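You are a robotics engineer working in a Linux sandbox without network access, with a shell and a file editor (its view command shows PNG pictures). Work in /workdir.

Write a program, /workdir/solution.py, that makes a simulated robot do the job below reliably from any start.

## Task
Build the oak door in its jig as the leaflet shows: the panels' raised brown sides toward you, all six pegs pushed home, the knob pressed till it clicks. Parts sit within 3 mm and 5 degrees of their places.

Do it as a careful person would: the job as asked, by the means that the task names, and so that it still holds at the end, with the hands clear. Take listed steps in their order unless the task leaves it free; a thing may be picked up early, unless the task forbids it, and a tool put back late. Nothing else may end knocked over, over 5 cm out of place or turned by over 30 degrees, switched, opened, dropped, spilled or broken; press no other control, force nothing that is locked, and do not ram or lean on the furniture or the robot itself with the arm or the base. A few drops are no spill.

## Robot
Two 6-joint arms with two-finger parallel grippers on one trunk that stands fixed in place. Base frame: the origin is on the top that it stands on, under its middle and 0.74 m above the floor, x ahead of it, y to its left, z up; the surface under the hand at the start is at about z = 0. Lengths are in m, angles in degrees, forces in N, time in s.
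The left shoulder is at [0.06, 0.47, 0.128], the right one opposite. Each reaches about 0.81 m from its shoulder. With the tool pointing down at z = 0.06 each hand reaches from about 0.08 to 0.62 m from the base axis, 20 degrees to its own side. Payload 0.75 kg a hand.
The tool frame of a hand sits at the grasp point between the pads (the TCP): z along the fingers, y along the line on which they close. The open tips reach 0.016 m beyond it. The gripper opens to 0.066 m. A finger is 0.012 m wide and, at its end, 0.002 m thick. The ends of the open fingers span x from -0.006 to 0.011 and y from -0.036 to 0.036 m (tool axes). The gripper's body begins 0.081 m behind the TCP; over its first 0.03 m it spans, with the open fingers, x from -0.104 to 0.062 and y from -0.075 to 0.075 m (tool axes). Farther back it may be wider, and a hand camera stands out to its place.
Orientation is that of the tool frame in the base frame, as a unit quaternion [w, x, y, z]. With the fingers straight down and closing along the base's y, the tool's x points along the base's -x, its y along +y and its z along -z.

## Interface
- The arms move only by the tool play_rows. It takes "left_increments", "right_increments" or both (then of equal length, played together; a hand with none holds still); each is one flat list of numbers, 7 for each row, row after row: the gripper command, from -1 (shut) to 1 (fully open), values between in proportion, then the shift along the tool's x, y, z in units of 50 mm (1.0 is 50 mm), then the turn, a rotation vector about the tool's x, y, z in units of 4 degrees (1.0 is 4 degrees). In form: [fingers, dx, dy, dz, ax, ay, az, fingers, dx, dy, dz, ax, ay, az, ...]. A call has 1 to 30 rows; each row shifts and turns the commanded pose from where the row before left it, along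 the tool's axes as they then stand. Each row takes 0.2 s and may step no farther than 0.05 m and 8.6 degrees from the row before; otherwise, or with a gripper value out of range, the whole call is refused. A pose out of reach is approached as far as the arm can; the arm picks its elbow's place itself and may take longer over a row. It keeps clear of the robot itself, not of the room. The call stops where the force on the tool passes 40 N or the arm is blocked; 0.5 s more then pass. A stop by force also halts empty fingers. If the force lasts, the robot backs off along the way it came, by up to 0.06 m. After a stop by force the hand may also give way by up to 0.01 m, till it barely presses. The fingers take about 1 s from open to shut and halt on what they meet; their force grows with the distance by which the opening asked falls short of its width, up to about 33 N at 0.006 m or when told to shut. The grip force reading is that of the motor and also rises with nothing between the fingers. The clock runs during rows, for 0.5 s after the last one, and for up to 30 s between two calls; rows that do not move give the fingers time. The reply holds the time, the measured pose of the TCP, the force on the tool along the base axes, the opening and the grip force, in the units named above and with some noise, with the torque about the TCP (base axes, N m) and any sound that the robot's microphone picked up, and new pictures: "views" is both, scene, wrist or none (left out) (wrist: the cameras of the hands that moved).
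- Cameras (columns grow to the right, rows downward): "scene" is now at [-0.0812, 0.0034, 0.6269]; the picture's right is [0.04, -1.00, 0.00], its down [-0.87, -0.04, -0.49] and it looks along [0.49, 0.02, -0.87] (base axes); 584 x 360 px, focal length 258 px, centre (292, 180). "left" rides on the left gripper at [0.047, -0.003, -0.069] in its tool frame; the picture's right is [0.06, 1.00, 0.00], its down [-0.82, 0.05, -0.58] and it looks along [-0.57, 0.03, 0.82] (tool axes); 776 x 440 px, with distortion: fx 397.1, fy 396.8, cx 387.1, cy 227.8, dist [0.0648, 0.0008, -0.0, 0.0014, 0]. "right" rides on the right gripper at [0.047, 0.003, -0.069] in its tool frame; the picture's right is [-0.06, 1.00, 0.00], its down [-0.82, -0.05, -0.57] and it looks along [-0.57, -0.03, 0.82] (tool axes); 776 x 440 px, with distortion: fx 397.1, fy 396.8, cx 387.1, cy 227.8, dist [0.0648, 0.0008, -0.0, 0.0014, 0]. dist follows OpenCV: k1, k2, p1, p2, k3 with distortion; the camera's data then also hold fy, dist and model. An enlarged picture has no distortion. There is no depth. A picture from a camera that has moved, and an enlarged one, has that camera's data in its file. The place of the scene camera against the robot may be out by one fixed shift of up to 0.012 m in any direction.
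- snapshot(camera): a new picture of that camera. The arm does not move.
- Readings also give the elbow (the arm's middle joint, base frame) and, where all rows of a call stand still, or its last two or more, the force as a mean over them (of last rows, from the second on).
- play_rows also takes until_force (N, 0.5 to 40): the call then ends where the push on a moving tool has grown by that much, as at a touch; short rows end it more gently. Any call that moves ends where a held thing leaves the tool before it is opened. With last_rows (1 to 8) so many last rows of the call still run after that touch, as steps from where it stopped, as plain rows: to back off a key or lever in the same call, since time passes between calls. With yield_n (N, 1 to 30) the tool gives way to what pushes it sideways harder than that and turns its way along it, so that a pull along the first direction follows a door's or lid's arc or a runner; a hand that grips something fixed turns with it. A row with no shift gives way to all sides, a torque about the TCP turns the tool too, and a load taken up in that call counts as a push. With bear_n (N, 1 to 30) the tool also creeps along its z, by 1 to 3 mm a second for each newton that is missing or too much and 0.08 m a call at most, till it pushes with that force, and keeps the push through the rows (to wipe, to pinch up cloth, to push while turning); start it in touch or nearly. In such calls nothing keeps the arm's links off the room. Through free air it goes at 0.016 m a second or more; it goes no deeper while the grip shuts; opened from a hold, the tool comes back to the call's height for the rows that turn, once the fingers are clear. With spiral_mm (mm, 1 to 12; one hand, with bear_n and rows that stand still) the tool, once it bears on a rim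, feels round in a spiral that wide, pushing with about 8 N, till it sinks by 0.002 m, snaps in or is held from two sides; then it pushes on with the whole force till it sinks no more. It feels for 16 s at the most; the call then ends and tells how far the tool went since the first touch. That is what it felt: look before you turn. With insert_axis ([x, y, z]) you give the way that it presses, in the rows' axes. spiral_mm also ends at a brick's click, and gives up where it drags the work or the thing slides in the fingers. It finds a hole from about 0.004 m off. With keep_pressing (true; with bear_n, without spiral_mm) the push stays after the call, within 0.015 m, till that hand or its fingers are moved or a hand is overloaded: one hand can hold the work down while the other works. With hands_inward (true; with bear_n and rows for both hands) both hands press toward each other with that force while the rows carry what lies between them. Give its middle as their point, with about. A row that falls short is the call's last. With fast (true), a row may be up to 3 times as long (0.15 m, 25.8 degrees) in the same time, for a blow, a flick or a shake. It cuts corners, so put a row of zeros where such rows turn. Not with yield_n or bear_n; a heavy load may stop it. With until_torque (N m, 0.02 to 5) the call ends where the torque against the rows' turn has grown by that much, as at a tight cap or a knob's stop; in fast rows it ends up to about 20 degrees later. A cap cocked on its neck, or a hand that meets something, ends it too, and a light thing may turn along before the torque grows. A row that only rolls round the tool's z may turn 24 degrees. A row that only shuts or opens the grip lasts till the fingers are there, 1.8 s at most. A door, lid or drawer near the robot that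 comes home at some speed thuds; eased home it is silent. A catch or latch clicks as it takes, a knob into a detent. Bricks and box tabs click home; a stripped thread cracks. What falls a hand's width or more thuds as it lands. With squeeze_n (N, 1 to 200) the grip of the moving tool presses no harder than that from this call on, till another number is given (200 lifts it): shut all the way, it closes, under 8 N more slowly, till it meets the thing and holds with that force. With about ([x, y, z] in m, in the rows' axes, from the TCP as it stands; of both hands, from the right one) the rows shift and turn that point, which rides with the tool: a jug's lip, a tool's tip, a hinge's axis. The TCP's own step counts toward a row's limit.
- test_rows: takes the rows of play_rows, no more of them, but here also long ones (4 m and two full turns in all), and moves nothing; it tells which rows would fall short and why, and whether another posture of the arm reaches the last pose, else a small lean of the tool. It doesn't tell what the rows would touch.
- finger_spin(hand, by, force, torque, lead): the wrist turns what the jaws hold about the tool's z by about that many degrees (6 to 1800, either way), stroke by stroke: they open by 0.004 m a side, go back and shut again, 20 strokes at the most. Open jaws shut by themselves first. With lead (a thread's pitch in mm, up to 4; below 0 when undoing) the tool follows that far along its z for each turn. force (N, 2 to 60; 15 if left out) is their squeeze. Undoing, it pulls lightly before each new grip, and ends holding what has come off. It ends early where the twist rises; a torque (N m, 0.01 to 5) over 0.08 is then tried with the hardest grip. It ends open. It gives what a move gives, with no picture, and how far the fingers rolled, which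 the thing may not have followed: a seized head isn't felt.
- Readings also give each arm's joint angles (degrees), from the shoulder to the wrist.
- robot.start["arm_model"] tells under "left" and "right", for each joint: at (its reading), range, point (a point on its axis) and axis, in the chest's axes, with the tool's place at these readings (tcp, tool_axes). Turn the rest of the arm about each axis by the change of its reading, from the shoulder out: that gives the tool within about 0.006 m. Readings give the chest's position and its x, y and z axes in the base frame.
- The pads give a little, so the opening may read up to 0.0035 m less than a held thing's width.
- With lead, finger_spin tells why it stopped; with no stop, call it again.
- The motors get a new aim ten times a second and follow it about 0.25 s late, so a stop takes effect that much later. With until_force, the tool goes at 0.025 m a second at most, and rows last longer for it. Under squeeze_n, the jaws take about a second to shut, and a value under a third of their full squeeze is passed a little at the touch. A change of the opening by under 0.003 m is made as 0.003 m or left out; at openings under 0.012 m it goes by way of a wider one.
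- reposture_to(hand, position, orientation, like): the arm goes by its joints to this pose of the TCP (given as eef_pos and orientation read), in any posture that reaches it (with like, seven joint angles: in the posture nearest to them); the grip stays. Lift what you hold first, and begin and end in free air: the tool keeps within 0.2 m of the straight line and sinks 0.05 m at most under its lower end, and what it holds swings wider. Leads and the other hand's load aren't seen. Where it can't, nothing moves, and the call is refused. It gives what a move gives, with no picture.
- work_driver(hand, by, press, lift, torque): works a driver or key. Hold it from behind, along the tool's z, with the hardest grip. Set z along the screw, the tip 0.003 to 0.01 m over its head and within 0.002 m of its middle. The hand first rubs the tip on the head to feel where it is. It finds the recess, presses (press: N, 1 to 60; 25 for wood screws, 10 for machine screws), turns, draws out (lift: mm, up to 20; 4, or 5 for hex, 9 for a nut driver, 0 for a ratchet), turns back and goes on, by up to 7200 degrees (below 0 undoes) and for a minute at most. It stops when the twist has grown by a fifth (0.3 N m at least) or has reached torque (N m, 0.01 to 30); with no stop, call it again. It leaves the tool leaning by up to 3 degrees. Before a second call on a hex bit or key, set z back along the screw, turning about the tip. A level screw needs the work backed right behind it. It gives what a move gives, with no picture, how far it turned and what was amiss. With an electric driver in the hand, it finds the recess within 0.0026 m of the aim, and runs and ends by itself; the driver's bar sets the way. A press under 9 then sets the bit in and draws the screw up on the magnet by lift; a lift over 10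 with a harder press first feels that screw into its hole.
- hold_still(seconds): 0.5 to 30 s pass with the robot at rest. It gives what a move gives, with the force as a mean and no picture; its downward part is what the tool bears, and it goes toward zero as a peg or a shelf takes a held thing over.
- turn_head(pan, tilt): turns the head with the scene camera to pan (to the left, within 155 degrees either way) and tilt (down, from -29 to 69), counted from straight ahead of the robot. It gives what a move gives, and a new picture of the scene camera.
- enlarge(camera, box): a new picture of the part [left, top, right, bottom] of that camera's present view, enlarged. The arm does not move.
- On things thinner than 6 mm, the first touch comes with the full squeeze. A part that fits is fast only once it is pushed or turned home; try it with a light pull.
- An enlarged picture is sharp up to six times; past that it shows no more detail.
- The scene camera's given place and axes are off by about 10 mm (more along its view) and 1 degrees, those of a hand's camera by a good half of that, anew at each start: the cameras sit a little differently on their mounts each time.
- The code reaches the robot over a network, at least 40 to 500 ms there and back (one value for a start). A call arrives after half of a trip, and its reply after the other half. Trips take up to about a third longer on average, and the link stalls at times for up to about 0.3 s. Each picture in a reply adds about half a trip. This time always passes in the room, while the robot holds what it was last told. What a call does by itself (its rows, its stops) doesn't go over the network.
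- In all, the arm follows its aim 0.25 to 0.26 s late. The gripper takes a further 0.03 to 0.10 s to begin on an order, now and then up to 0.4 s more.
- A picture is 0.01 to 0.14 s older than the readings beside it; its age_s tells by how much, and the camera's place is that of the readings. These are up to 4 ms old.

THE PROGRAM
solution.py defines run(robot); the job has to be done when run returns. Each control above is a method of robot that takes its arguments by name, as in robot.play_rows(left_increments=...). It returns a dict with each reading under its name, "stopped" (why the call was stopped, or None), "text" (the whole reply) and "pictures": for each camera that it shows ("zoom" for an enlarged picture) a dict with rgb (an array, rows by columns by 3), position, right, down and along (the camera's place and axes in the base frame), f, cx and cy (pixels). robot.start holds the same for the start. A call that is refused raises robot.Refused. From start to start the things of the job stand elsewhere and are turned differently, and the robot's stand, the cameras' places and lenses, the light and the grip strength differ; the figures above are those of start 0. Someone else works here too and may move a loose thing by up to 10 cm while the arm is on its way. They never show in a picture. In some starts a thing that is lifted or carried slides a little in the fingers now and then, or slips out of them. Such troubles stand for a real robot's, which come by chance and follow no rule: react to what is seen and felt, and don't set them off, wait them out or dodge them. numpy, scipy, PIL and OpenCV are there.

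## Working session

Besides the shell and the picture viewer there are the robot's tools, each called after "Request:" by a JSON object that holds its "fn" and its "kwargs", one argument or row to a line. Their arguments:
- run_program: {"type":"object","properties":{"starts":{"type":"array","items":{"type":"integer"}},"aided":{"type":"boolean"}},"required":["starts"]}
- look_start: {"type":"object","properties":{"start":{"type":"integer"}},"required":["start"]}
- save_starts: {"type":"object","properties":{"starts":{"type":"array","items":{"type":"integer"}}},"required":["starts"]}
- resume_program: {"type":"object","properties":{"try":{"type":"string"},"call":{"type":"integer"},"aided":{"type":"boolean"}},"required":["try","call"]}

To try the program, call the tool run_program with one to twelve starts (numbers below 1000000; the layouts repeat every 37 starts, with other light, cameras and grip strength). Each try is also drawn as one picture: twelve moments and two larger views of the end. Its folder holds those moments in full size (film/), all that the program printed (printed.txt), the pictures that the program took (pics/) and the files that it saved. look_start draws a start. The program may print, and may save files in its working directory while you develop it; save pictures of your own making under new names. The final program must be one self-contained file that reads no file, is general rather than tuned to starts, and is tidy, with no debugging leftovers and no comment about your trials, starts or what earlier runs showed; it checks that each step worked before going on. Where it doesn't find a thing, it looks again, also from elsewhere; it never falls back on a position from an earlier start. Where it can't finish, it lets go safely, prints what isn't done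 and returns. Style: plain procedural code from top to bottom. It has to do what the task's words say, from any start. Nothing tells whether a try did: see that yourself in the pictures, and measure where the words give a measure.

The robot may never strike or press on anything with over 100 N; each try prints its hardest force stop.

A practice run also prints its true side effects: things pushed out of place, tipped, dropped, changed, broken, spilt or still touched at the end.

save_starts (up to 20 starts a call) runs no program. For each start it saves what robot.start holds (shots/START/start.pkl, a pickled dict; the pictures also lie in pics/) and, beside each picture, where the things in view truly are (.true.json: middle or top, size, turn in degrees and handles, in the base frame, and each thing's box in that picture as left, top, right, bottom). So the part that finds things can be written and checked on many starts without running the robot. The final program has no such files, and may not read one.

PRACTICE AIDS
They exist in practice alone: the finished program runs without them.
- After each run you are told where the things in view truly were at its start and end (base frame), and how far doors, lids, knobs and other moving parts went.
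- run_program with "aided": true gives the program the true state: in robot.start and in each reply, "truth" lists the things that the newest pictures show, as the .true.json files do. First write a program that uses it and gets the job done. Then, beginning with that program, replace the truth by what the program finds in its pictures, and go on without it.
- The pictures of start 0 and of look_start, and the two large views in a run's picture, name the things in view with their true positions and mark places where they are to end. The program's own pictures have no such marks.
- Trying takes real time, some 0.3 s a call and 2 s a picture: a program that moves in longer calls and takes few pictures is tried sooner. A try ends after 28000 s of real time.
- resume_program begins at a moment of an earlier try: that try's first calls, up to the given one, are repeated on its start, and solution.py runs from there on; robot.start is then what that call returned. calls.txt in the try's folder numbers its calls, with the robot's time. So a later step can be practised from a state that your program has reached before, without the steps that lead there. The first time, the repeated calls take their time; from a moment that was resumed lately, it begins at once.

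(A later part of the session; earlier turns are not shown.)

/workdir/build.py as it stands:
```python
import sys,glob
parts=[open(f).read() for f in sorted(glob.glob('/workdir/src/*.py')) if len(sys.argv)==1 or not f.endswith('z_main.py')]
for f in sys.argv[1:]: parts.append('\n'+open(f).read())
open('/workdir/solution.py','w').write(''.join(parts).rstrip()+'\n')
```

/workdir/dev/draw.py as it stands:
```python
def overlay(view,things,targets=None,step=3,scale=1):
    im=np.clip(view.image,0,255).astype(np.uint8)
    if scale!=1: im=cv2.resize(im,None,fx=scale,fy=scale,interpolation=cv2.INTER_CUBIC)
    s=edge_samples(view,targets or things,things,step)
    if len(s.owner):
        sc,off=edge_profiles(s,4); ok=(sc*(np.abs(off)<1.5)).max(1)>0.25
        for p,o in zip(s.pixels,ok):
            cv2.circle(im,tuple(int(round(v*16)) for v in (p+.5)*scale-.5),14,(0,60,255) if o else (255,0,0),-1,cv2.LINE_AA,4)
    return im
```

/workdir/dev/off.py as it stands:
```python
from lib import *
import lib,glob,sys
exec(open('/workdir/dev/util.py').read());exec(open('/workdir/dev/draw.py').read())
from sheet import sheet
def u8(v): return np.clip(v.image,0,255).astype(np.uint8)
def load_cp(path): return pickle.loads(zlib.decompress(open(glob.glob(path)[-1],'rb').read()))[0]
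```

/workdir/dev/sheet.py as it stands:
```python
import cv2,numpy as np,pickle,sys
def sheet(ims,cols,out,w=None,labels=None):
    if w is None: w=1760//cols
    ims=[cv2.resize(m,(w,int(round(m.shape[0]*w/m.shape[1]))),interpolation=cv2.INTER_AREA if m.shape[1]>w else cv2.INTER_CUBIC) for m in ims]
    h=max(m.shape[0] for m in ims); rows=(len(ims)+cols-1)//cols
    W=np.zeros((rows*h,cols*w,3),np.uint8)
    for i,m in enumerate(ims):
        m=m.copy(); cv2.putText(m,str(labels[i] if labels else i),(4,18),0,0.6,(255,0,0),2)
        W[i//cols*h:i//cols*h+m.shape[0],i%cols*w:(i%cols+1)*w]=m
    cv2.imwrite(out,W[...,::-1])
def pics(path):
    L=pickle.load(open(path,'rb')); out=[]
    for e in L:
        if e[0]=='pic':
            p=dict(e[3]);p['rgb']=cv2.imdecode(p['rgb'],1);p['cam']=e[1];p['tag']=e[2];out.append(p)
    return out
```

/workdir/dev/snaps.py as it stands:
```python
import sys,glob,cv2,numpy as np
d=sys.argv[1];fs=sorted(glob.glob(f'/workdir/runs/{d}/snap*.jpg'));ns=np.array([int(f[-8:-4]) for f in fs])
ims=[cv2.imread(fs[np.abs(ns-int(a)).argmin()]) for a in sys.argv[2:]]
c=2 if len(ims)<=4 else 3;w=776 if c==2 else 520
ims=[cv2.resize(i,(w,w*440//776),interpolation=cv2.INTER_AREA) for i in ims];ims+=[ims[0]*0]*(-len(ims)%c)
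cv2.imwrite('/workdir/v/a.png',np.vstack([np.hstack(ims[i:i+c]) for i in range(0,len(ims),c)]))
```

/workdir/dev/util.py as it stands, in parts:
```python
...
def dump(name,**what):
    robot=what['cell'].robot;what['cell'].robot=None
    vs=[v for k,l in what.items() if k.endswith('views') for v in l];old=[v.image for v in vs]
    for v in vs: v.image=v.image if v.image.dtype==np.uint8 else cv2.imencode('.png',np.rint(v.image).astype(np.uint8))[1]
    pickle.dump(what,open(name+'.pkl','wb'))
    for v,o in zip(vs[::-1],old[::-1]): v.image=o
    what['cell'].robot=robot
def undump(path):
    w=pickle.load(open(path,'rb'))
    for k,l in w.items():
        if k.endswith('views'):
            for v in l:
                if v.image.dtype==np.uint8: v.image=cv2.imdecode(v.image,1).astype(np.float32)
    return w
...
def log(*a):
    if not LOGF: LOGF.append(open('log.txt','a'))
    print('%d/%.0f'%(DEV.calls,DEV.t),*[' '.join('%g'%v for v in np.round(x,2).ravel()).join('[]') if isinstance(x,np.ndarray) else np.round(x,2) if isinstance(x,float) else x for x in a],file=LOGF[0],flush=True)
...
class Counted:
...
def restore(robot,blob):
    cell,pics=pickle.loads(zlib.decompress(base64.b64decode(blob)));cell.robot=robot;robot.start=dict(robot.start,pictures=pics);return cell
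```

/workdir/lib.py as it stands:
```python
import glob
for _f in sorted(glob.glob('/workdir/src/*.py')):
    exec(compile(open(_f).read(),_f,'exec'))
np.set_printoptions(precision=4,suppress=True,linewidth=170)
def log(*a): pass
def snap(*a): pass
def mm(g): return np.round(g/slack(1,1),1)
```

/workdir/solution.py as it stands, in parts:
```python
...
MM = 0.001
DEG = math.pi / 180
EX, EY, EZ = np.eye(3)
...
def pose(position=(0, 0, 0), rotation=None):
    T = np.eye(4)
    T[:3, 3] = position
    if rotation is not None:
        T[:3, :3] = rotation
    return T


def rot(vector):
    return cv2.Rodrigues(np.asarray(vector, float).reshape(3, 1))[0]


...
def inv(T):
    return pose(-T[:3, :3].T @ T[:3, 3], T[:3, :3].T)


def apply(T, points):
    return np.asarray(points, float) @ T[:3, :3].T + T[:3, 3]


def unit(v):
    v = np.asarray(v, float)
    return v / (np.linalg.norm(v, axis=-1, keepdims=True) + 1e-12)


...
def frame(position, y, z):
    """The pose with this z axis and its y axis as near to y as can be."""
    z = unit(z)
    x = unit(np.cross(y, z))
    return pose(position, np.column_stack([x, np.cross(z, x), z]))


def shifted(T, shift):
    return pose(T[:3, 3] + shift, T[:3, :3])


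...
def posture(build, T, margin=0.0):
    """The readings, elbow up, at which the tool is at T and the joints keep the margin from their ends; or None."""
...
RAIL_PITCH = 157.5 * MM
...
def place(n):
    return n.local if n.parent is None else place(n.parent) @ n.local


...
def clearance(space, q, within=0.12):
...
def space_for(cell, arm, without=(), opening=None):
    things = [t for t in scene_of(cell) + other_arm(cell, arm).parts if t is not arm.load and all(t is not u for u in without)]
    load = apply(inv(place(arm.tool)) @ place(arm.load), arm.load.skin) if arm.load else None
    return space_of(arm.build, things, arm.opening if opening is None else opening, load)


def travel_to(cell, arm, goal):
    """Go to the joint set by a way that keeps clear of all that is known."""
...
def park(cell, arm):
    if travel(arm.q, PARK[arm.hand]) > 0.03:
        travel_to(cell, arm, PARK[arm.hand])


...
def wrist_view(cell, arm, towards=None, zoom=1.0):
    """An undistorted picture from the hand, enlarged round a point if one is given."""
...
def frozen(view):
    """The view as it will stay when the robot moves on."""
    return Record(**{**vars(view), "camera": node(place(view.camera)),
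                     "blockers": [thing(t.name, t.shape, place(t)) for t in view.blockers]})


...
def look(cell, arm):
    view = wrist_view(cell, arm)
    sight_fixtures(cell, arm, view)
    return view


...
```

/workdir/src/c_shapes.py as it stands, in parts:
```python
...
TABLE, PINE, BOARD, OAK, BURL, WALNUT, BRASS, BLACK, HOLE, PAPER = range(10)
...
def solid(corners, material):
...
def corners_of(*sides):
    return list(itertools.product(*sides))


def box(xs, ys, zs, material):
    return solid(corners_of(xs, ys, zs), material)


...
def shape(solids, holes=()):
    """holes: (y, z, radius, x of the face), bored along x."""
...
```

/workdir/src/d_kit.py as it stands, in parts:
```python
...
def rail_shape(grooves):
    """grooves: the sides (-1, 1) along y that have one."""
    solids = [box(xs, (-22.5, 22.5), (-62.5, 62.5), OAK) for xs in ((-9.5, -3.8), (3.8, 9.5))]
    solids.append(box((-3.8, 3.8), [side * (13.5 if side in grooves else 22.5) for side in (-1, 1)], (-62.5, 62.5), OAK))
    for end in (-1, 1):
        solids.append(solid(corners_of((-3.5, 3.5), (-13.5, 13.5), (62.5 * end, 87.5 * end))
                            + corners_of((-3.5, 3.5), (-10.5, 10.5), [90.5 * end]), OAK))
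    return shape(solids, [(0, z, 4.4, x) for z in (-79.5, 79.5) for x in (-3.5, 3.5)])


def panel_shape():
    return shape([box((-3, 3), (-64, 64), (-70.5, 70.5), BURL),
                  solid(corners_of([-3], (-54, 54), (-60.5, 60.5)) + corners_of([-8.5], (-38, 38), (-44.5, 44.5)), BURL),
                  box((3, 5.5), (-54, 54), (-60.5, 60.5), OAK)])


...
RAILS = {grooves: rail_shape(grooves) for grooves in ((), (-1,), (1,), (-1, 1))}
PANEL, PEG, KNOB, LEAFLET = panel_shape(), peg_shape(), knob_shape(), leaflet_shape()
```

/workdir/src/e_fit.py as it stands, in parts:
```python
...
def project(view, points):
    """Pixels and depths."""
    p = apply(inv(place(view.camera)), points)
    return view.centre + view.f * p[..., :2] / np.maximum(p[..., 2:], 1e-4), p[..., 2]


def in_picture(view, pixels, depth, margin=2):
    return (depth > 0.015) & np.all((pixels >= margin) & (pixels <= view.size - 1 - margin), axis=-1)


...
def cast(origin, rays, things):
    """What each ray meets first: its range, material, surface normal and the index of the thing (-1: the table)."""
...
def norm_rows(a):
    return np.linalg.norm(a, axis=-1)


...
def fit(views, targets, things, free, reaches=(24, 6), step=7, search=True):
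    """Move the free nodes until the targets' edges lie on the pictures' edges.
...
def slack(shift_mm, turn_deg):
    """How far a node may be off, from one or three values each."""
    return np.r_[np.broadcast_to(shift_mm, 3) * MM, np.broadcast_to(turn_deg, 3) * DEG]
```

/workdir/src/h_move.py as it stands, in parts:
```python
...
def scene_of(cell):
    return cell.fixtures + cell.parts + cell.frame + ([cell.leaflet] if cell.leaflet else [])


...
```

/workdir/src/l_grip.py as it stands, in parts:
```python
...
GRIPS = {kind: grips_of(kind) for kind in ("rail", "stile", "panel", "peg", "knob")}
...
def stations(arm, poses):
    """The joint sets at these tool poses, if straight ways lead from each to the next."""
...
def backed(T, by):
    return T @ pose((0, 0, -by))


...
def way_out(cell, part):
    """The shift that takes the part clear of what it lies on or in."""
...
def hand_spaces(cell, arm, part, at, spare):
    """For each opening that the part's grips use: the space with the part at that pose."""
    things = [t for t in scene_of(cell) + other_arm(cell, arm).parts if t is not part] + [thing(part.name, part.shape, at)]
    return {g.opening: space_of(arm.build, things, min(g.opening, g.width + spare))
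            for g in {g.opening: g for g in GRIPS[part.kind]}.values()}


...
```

View /workdir/v/a.png

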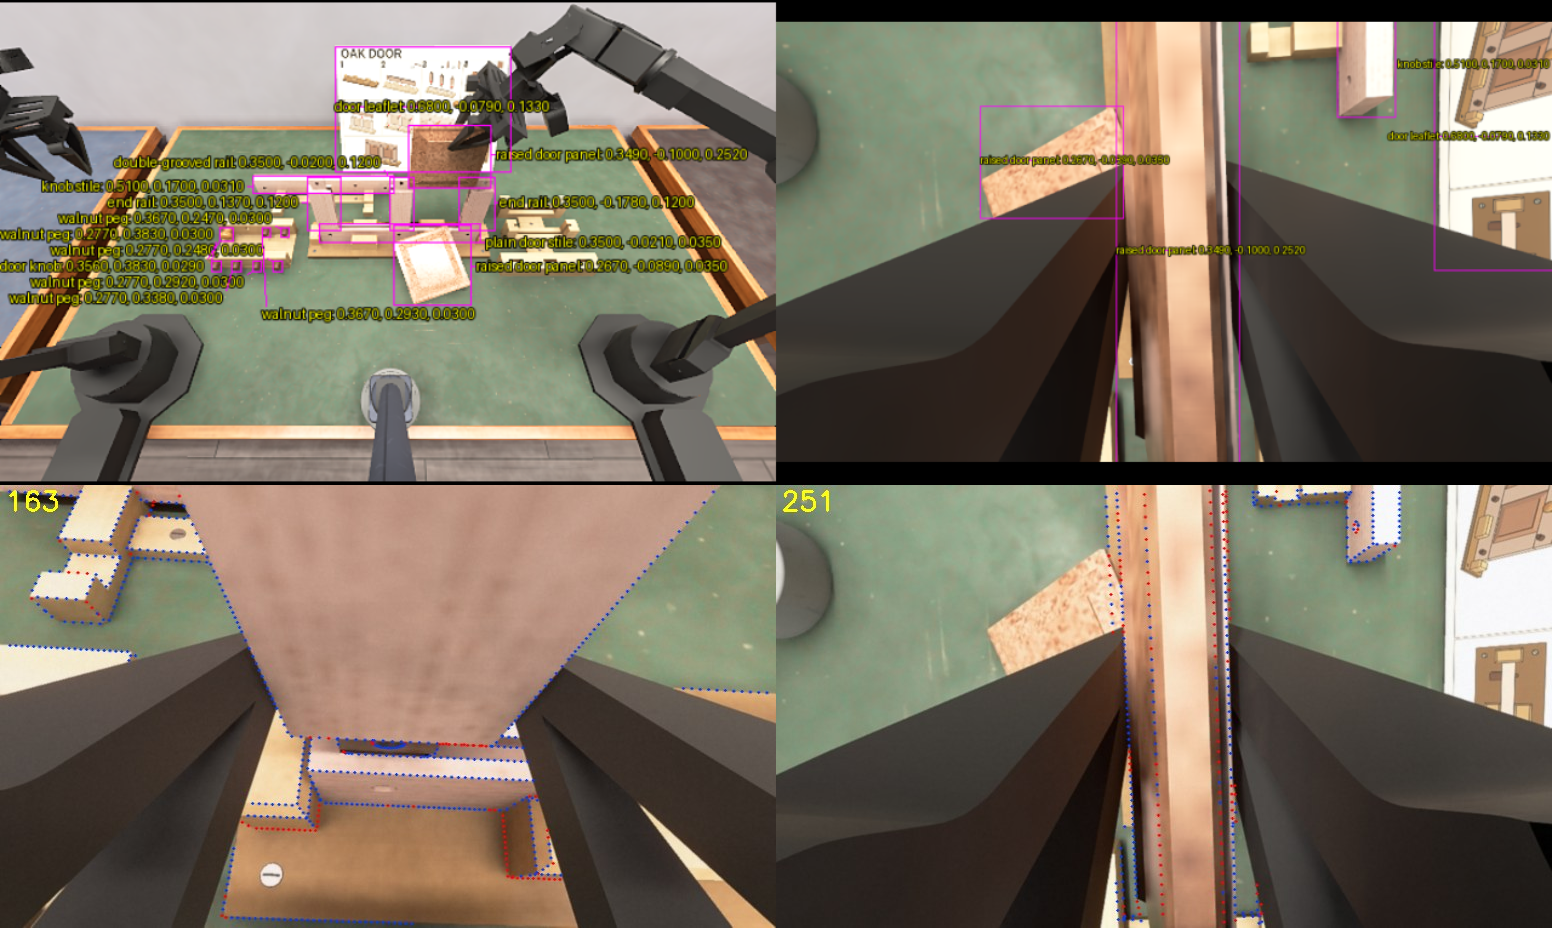

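```bash
cd /workdir && ls runs/012_start24/*.bin; sed -n '173,176p' runs/012_start24/calls.txt | cut -c1-100; cat > dev/resume.py <<'E'
import sys,glob,base64,subprocess
f=glob.glob(f'/workdir/runs/{sys.argv[1]}/cp_*_{sys.argv[2]}.bin')[0]
open('/tmp/state.py','w').write('STATE=%r\n'%base64.b64encode(open(f,'rb').read()).decode())
subprocess.run(['python3','/workdir/build.py','/workdir/dev/util.py','/tmp/state.py']+sys.argv[3:]);print(f)
E
cat > dev/exp2.py <<'E'
def closeups(cell,arm,target,dirs,name,rng=0.13,zoom=4):
    sp=space_for(cell,arm)
    for i,d in enumerate(dirs):
        best=None
        for k in range(600):
            al=unit(unit(d)+cell.random.normal(size=3)*0.1*(1+k/200));r=rng+k*0.0002
            C=frame(target-al*r,cell.random.normal(size=3),al)@pose(rotation=rot(EX*-10*DEG));q=posture(arm.build,C@inv(arm.camera.local),5*DEG)
            if q is not None and clearance(sp,q)>0.015: best=q;break
        if best is None: log('none',name,i);continue
        travel_to(cell,arm,best);look(cell,arm);v=wrist_view(cell,arm,target,zoom);VS.append(frozen(v));log(name,i,al,r)
VS=[]
def run(robot):
  try:
    robot=Counted(robot);cell=restore(robot,STATE);L=place(cell.lower);a=cell.arms['left'];b=cell.arms['right']
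    park(cell,a)
    closeups(cell,a,apply(L,(0,RAIL_PITCH,.172)),[(0,-1,-.15),(1,-.2,-.2),(0.3,-0.5,-1)],'tenon')
    closeups(cell,a,apply(L,(0,0.018,.1475)),[(0.1,-1,-.7),(0,-.3,-1)],'shoulder')
    park(cell,a)
    closeups(cell,b,apply(place(cell.panels[0]),(0,-.062,.068)),[(0,1,-.1),(1,.3,-.3),(0,.1,-1)],'panel')
    park(cell,b)
    dump('s',cell=cell,views=VS)
  except Exception: log(traceback.format_exc()[-900:])
E
python3 dev/resume.py 012_start24 174 dev/exp2.py; python3 -c "import ast;ast.parse(open('/workdir/solution.py').read())"; cat runs/012_start24/calls.txt | head -3 | cut -c1-100
```

```text
runs/012_start24/cp_fail_323.bin
runs/012_start24/cp_panel_231.bin
runs/012_start24/cp_rail_107.bin
runs/012_start24/cp_rail_141.bin
runs/012_start24/cp_rail_174.bin
runs/012_start24/cp_start_49.bin
runs/012_start24/cp_stile_78.bin
173 417.9 s play_rows
174 418.1 s enlarge
175 425.4 s play_rows
176 428.8 s play_rows
/workdir/runs/012_start24/cp_rail_174.bin
1 6.7 s play_rows
2 9.1 s play_rows
3 10.1 s reposture_to
```

Request:
{"fn": "resume_program", "kwargs": {
  "try": "012_start24",
  "call": 174,
  "aided": true
}}

```text
start 24: the program ran to its end; ended at 501 s after 32 calls; force stops 0; side effects: none; picture: runs/013_start24/film.png
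truly, at the start (base frame, m): plain door stile middle [0.45, 0.17, 0.031], turned -90.0 degrees; knob stile middle [0.51, 0.17, 0.031], turned -90.0 degrees; end rail middle [0.194, -0.085, 0.01], turned 23.0 degrees; double-grooved rail middle [0.187, -0.257, 0.01], turned -29.0 degrees; end rail middle [0.487, -0.264, 0.01], turned 44.0 degrees; raised door panel middle [0.358, -0.35, 0.08], turned -90.0 degrees; raised door panel middle [0.433, -0.35, 0.08], turned -90.0 degrees; walnut peg middle [0.277, 0.248, 0.03], turned -90.0 degrees; walnut peg middle [0.277, 0.292, 0.03], turned -90.0 degrees; walnut peg middle [0.277, 0.338, 0.03], turned -90.0 degrees; walnut peg middle [0.277, 0.383, 0.03], turned -90.0 degrees; walnut peg middle [0.367, 0.247, 0.03], turned -90.0 degrees; walnut peg middle [0.367, 0.293, 0.03], turned -90.0 degrees; door knob middle [0.356, 0.383, 0.029], turned -90.0 degrees; door leaflet middle [0.68, -0.079, 0.133], turned -90.0 degrees
truly, at the end (base frame, m): plain door stile middle [0.35, -0.021, 0.035], turned -90.0 degrees; knob stile middle [0.51, 0.17, 0.031], turned -90.0 degrees; end rail middle [0.35, 0.137, 0.12], turned -90.0 degrees; double-grooved rail middle [0.35, -0.021, 0.12], turned 90.0 degrees; end rail middle [0.349, -0.178, 0.12], turned 90.0 degrees; raised door panel middle [0.358, -0.35, 0.08], turned -90.0 degrees; raised door panel middle [0.433, -0.35, 0.08], turned -90.0 degrees; walnut peg middle [0.277, 0.248, 0.03], turned -90.0 degrees; walnut peg middle [0.277, 0.292, 0.03], turned -90.0 degrees; walnut peg middle [0.277, 0.338, 0.03], turned -90.0 degrees; walnut peg middle [0.277, 0.383, 0.03], turned -90.0 degrees; walnut peg middle [0.367, 0.247, 0.03], turned -90.0 degrees; walnut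 peg middle [0.367, 0.293, 0.03], turned -90.0 degrees; door knob middle [0.356, 0.383, 0.029], turned -90.0 degrees
```

```bash
cd /workdir && cat runs/013_start24/log.txt | cut -c1-80; ./py - <<'E'
from off import *
w=undump('runs/013_start24/s.pkl');ims=[cv2.resize(u8(v),(520,295),interpolation=cv2.INTER_AREA) for v in w['views']];ims+=[ims[0]*0]*(-len(ims)%3)
cv2.imwrite('v/a.png',np.vstack([np.hstack(ims[i:i+3]) for i in range(0,len(ims),3)])[...,::-1])
E
```

```text
5/434 tenon 0 [-0.07 -0.99 -0.15] 0.13
9/445 tenon 1 [0.95 -0.28 -0.12] 0.13
12/452 tenon 2 [0.18 -0.3 -0.94] 0.13
15/457 shoulder 0 [0.12 -0.7 -0.7] 0.13
18/462 shoulder 1 [-0.11 -0.41 -0.91] 0.13
23/478 panel 0 [-0.02 1 -0] 0.13
27/487 panel 1 [0.94 0.27 -0.21] 0.13
31/495 panel 2 [0.01 0.01 -1] 0.13
```

View /workdir/v/a.png

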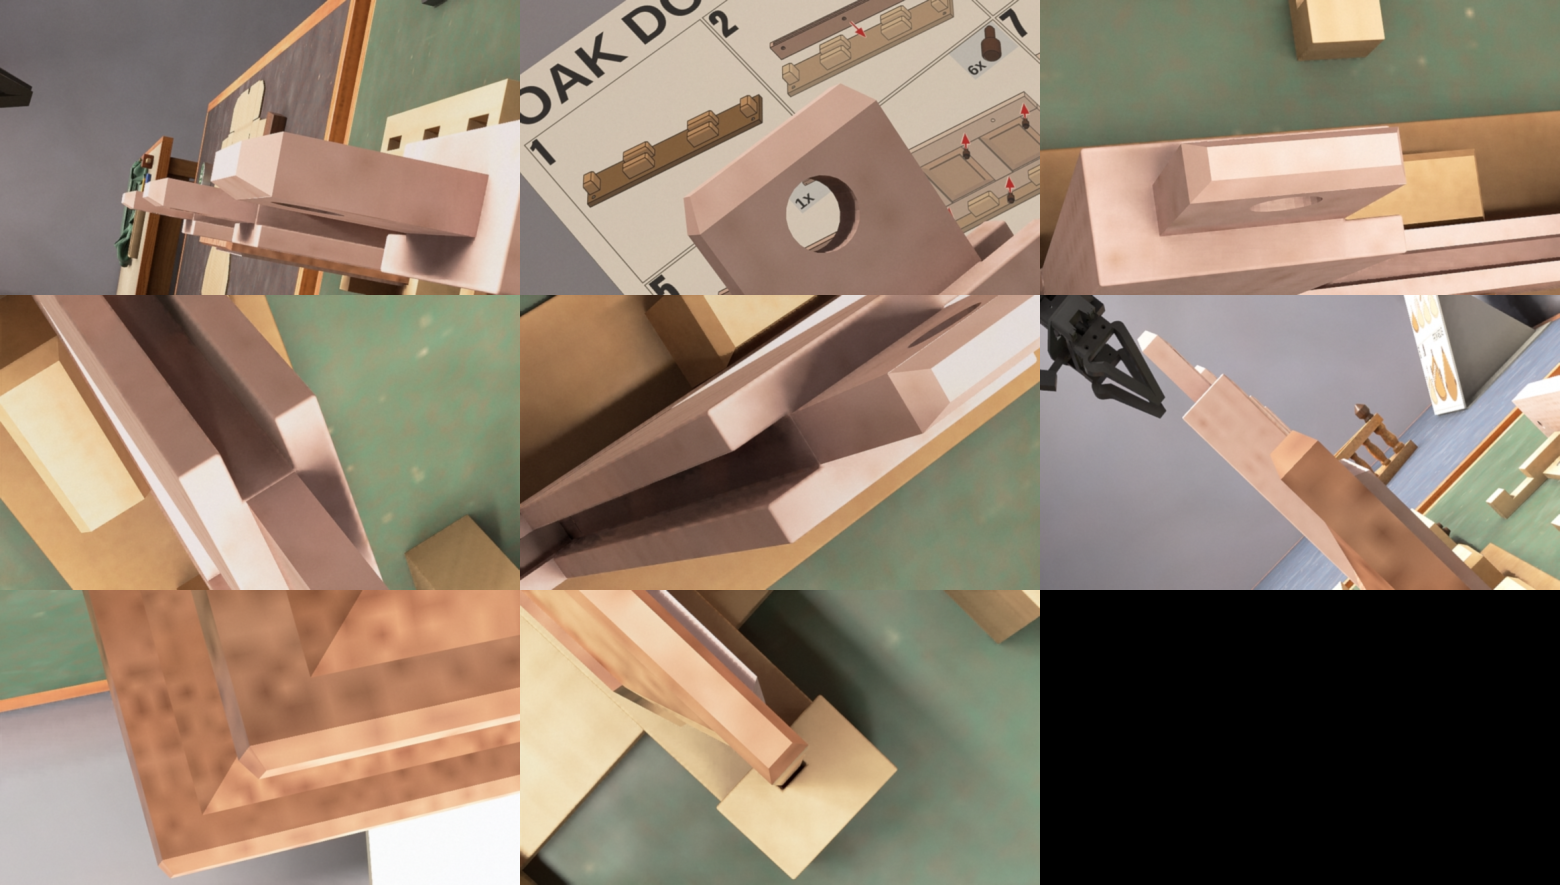

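```bash
cd /workdir && python3 - <<'E'
s=open('/workdir/src/d_kit.py').read()
s=s.replace("""(62.5 * end, 87.5 * end))
                            + corners_of((-3.5, 3.5), (-10.5, 10.5), [90.5 * end]), OAK))""","""(62.5 * end, 86.5 * end))
                            + corners_of((-1.8, 1.8), (-10.5, 10.5), [90.5 * end]), OAK))""")
s=s.replace("shape([box((-3, 3), (-64, 64), (-70.5, 70.5), BURL),","shape([solid(corners_of((-3, 3), (-64, 64), (-67.5, 67.5)) + corners_of((-1.8, 1.8), (-62.8, 62.8), (-70.5, 70.5)), BURL),")
open('/workdir/src/d_kit.py','w').write(s)
E
cat > /tmp/o.py <<'E'
from off import *
w=undump('runs/013_start24/s.pkl');cell=w['cell'];V=w['views']
for r in cell.rails: r.shape=RAILS[r.grooves]
for p in cell.panels: p.shape=PANEL
def wire(v,t):
    im=u8(v).copy();T=place(t);eye=place(v.camera)[:3,3]
    P=apply(T,t.shape.points);px,d=project(v,P);ok=in_picture(v,px,d)
    vis=cast(eye,unit(P-eye),[t])[0]>norm_rows(P-eye)-0.0003
    for p in px[ok&vis]: cv2.circle(im,tuple(int(round(a*16)) for a in p),20,(0,60,255),-1,cv2.LINE_AA,4)
    return im
ims=[]
for i,t in ((0,cell.rails[2]),(1,cell.rails[2]),(2,cell.rails[2]),(5,cell.panels[0]),(6,cell.panels[0]),(7,cell.panels[0])):
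    r=fit([V[i]],[t],scene_of(cell),[(V[i].camera,slack(1,.1))],(30,10,4),8);print(i,round(r.overall,2),mm(r.moved[0]))
    ims.append(wire(V[i],t))
cv2.imwrite('v/a.png',np.vstack([np.hstack(ims[i:i+2]) for i in (0,2,4)])[...,::-1])
E
./py /tmp/o.py
```

```text
0 0.64 [ 343.7   20.7 1109.   -22.8    5.9   14. ]
1 0.58 [-256.   236.4  135.9   -8.5   -5.3   11.3]
2 0.8 [ -7.8  79.8 424.7  42.5 -13.3 -17.9]
5 0.38 [  -2.8  415.5 -508.3    2.     7.5   -9.4]
6 0.66 [-474.7  215.8  251.2   -0.9   -9.    29.1]
7 0.38 [-744.4 -724.5   33.2   34.7   11.3   22.4]
```

View /workdir/v/a.png

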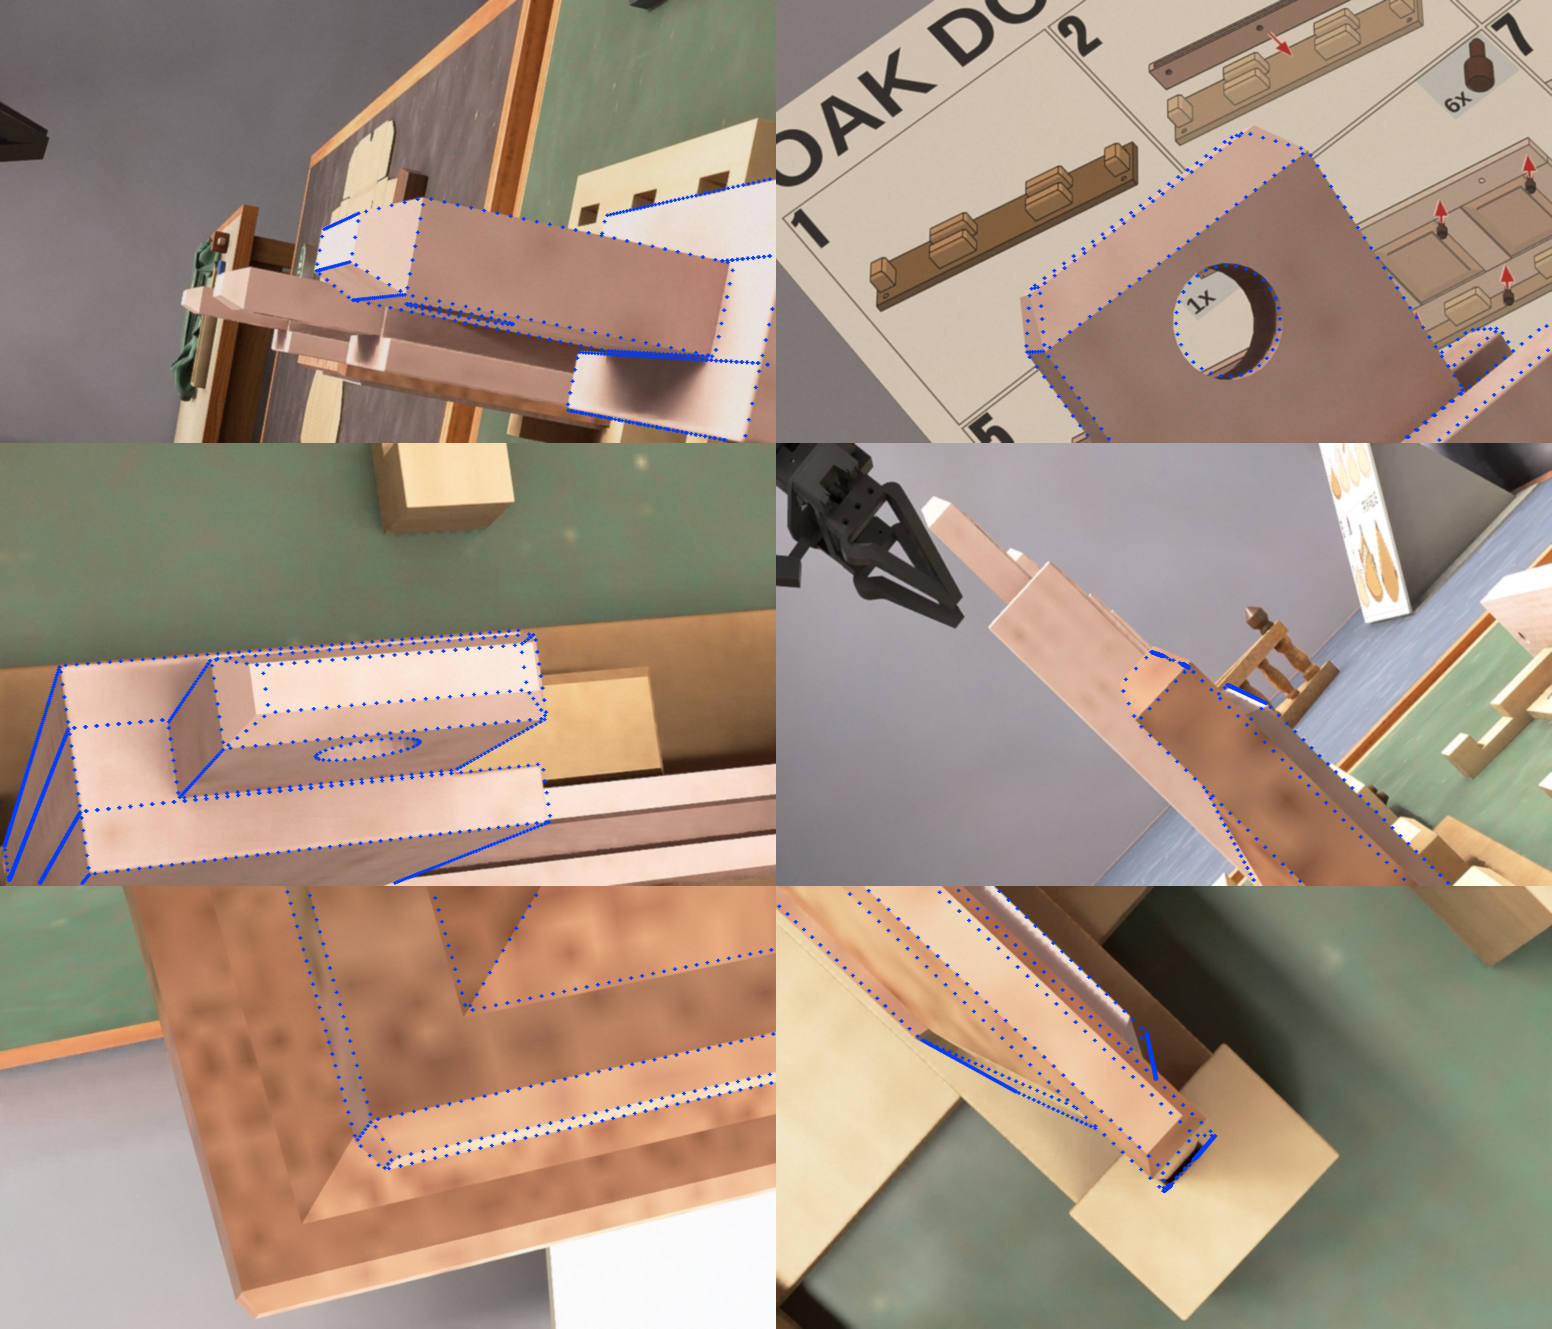

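```bash
cd /workdir && sed -i 's/corners_of((-1.8, 1.8), (-10.5, 10.5), \[90.5 \* end\])/corners_of((-1.9, 1.9), (-11.2, 11.2), [90.5 * end])/; s/corners_of((-1.8, 1.8), (-62.8, 62.8), (-70.5, 70.5))/corners_of((-2, 2), (-62.8, 62.8), (-70.5, 70.5))/' src/d_kit.py
tail -22 runs/012_start14/log.txt | grep -v "\^\|File" | cut -c1-120; ./py - <<'E'
from off import *
c=load_cp('runs/012_start16/cp_fail*');r=c.rails[2];print(place(r)[:3,3],place(r)[:3,2],place(c.leaflet)[:3,3],way_out(c,r))
for h,a in c.arms.items():
    sp=hand_spaces(c,a,r,place(r),1.0);res=[]
    for g in GRIPS['rail']:
        T=place(r)@g.pose
        if g.closing==1 and T[2,2]<-.5:
            s=stations(a,[backed(T,.045),T,shifted(T,.027*EZ)])
            if s: res.append([round(clearance(sp[g.opening],q,.07)/MM,1) for q in s])
    print(h,len(res),sorted(res,key=lambda x:-min(x))[:5])
E
```

```text
154/345   refit rail 3 0.81 126 [-0 -0.3 0.1 0 0 0]
157/348   refit rail 3 0.84 125 [-0.1 0.1 0.4 0.1 0.2 -0]
157/348   at grip [0.3 -0.5 0.2 -0.2 0.1 -0.1]
159/351   shut 44.6
161/354   load rail 3 0.86 125 [-0.6 0.1 -0.2 -0 -0 -0.2] sd [0.1 0.1 0.5 0.1 0.2 0.4]
162/357    STOP stopped in row 5 (right hand): the held thing left the tool; the commanded pose is now the measured one
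    bring_over(cell, arm, seat, P, mates)
    travel_to(cell, arm, goal)
    return follow(cell, arm, way[1:], 0.03 if arm.load else 0.042)
    play(cell, arm, commands + [commands[-1], resting_command(arm, rows[-1])])
    raise Setback("the %s arm was stopped: %s" % (arm.hand, reply["stopped"]))
<run_path>.Setback: the right arm was stopped: stopped in row 5 (right hand): the held thing left the tool; the commande

[0.4814 0.0008 0.0095] [-0.6734  0.7393 -0.001 ] [ 0.6453  0.1561 -0.    ] [0.    0.    0.056]
left 15 [[np.float64(25.9), np.float64(-8.4), np.float64(12.0)], [np.float64(23.5), np.float64(-8.7), np.float64(9.4)], [np.float64(3.5), np.float64(-13.8), np.float64(-1.3)], [np.float64(20.4), np.float64(-14.7), np.float64(2.2)], [np.float64(8.9), np.float64(-20.3), np.float64(-3.4)]]
right 0 []
```

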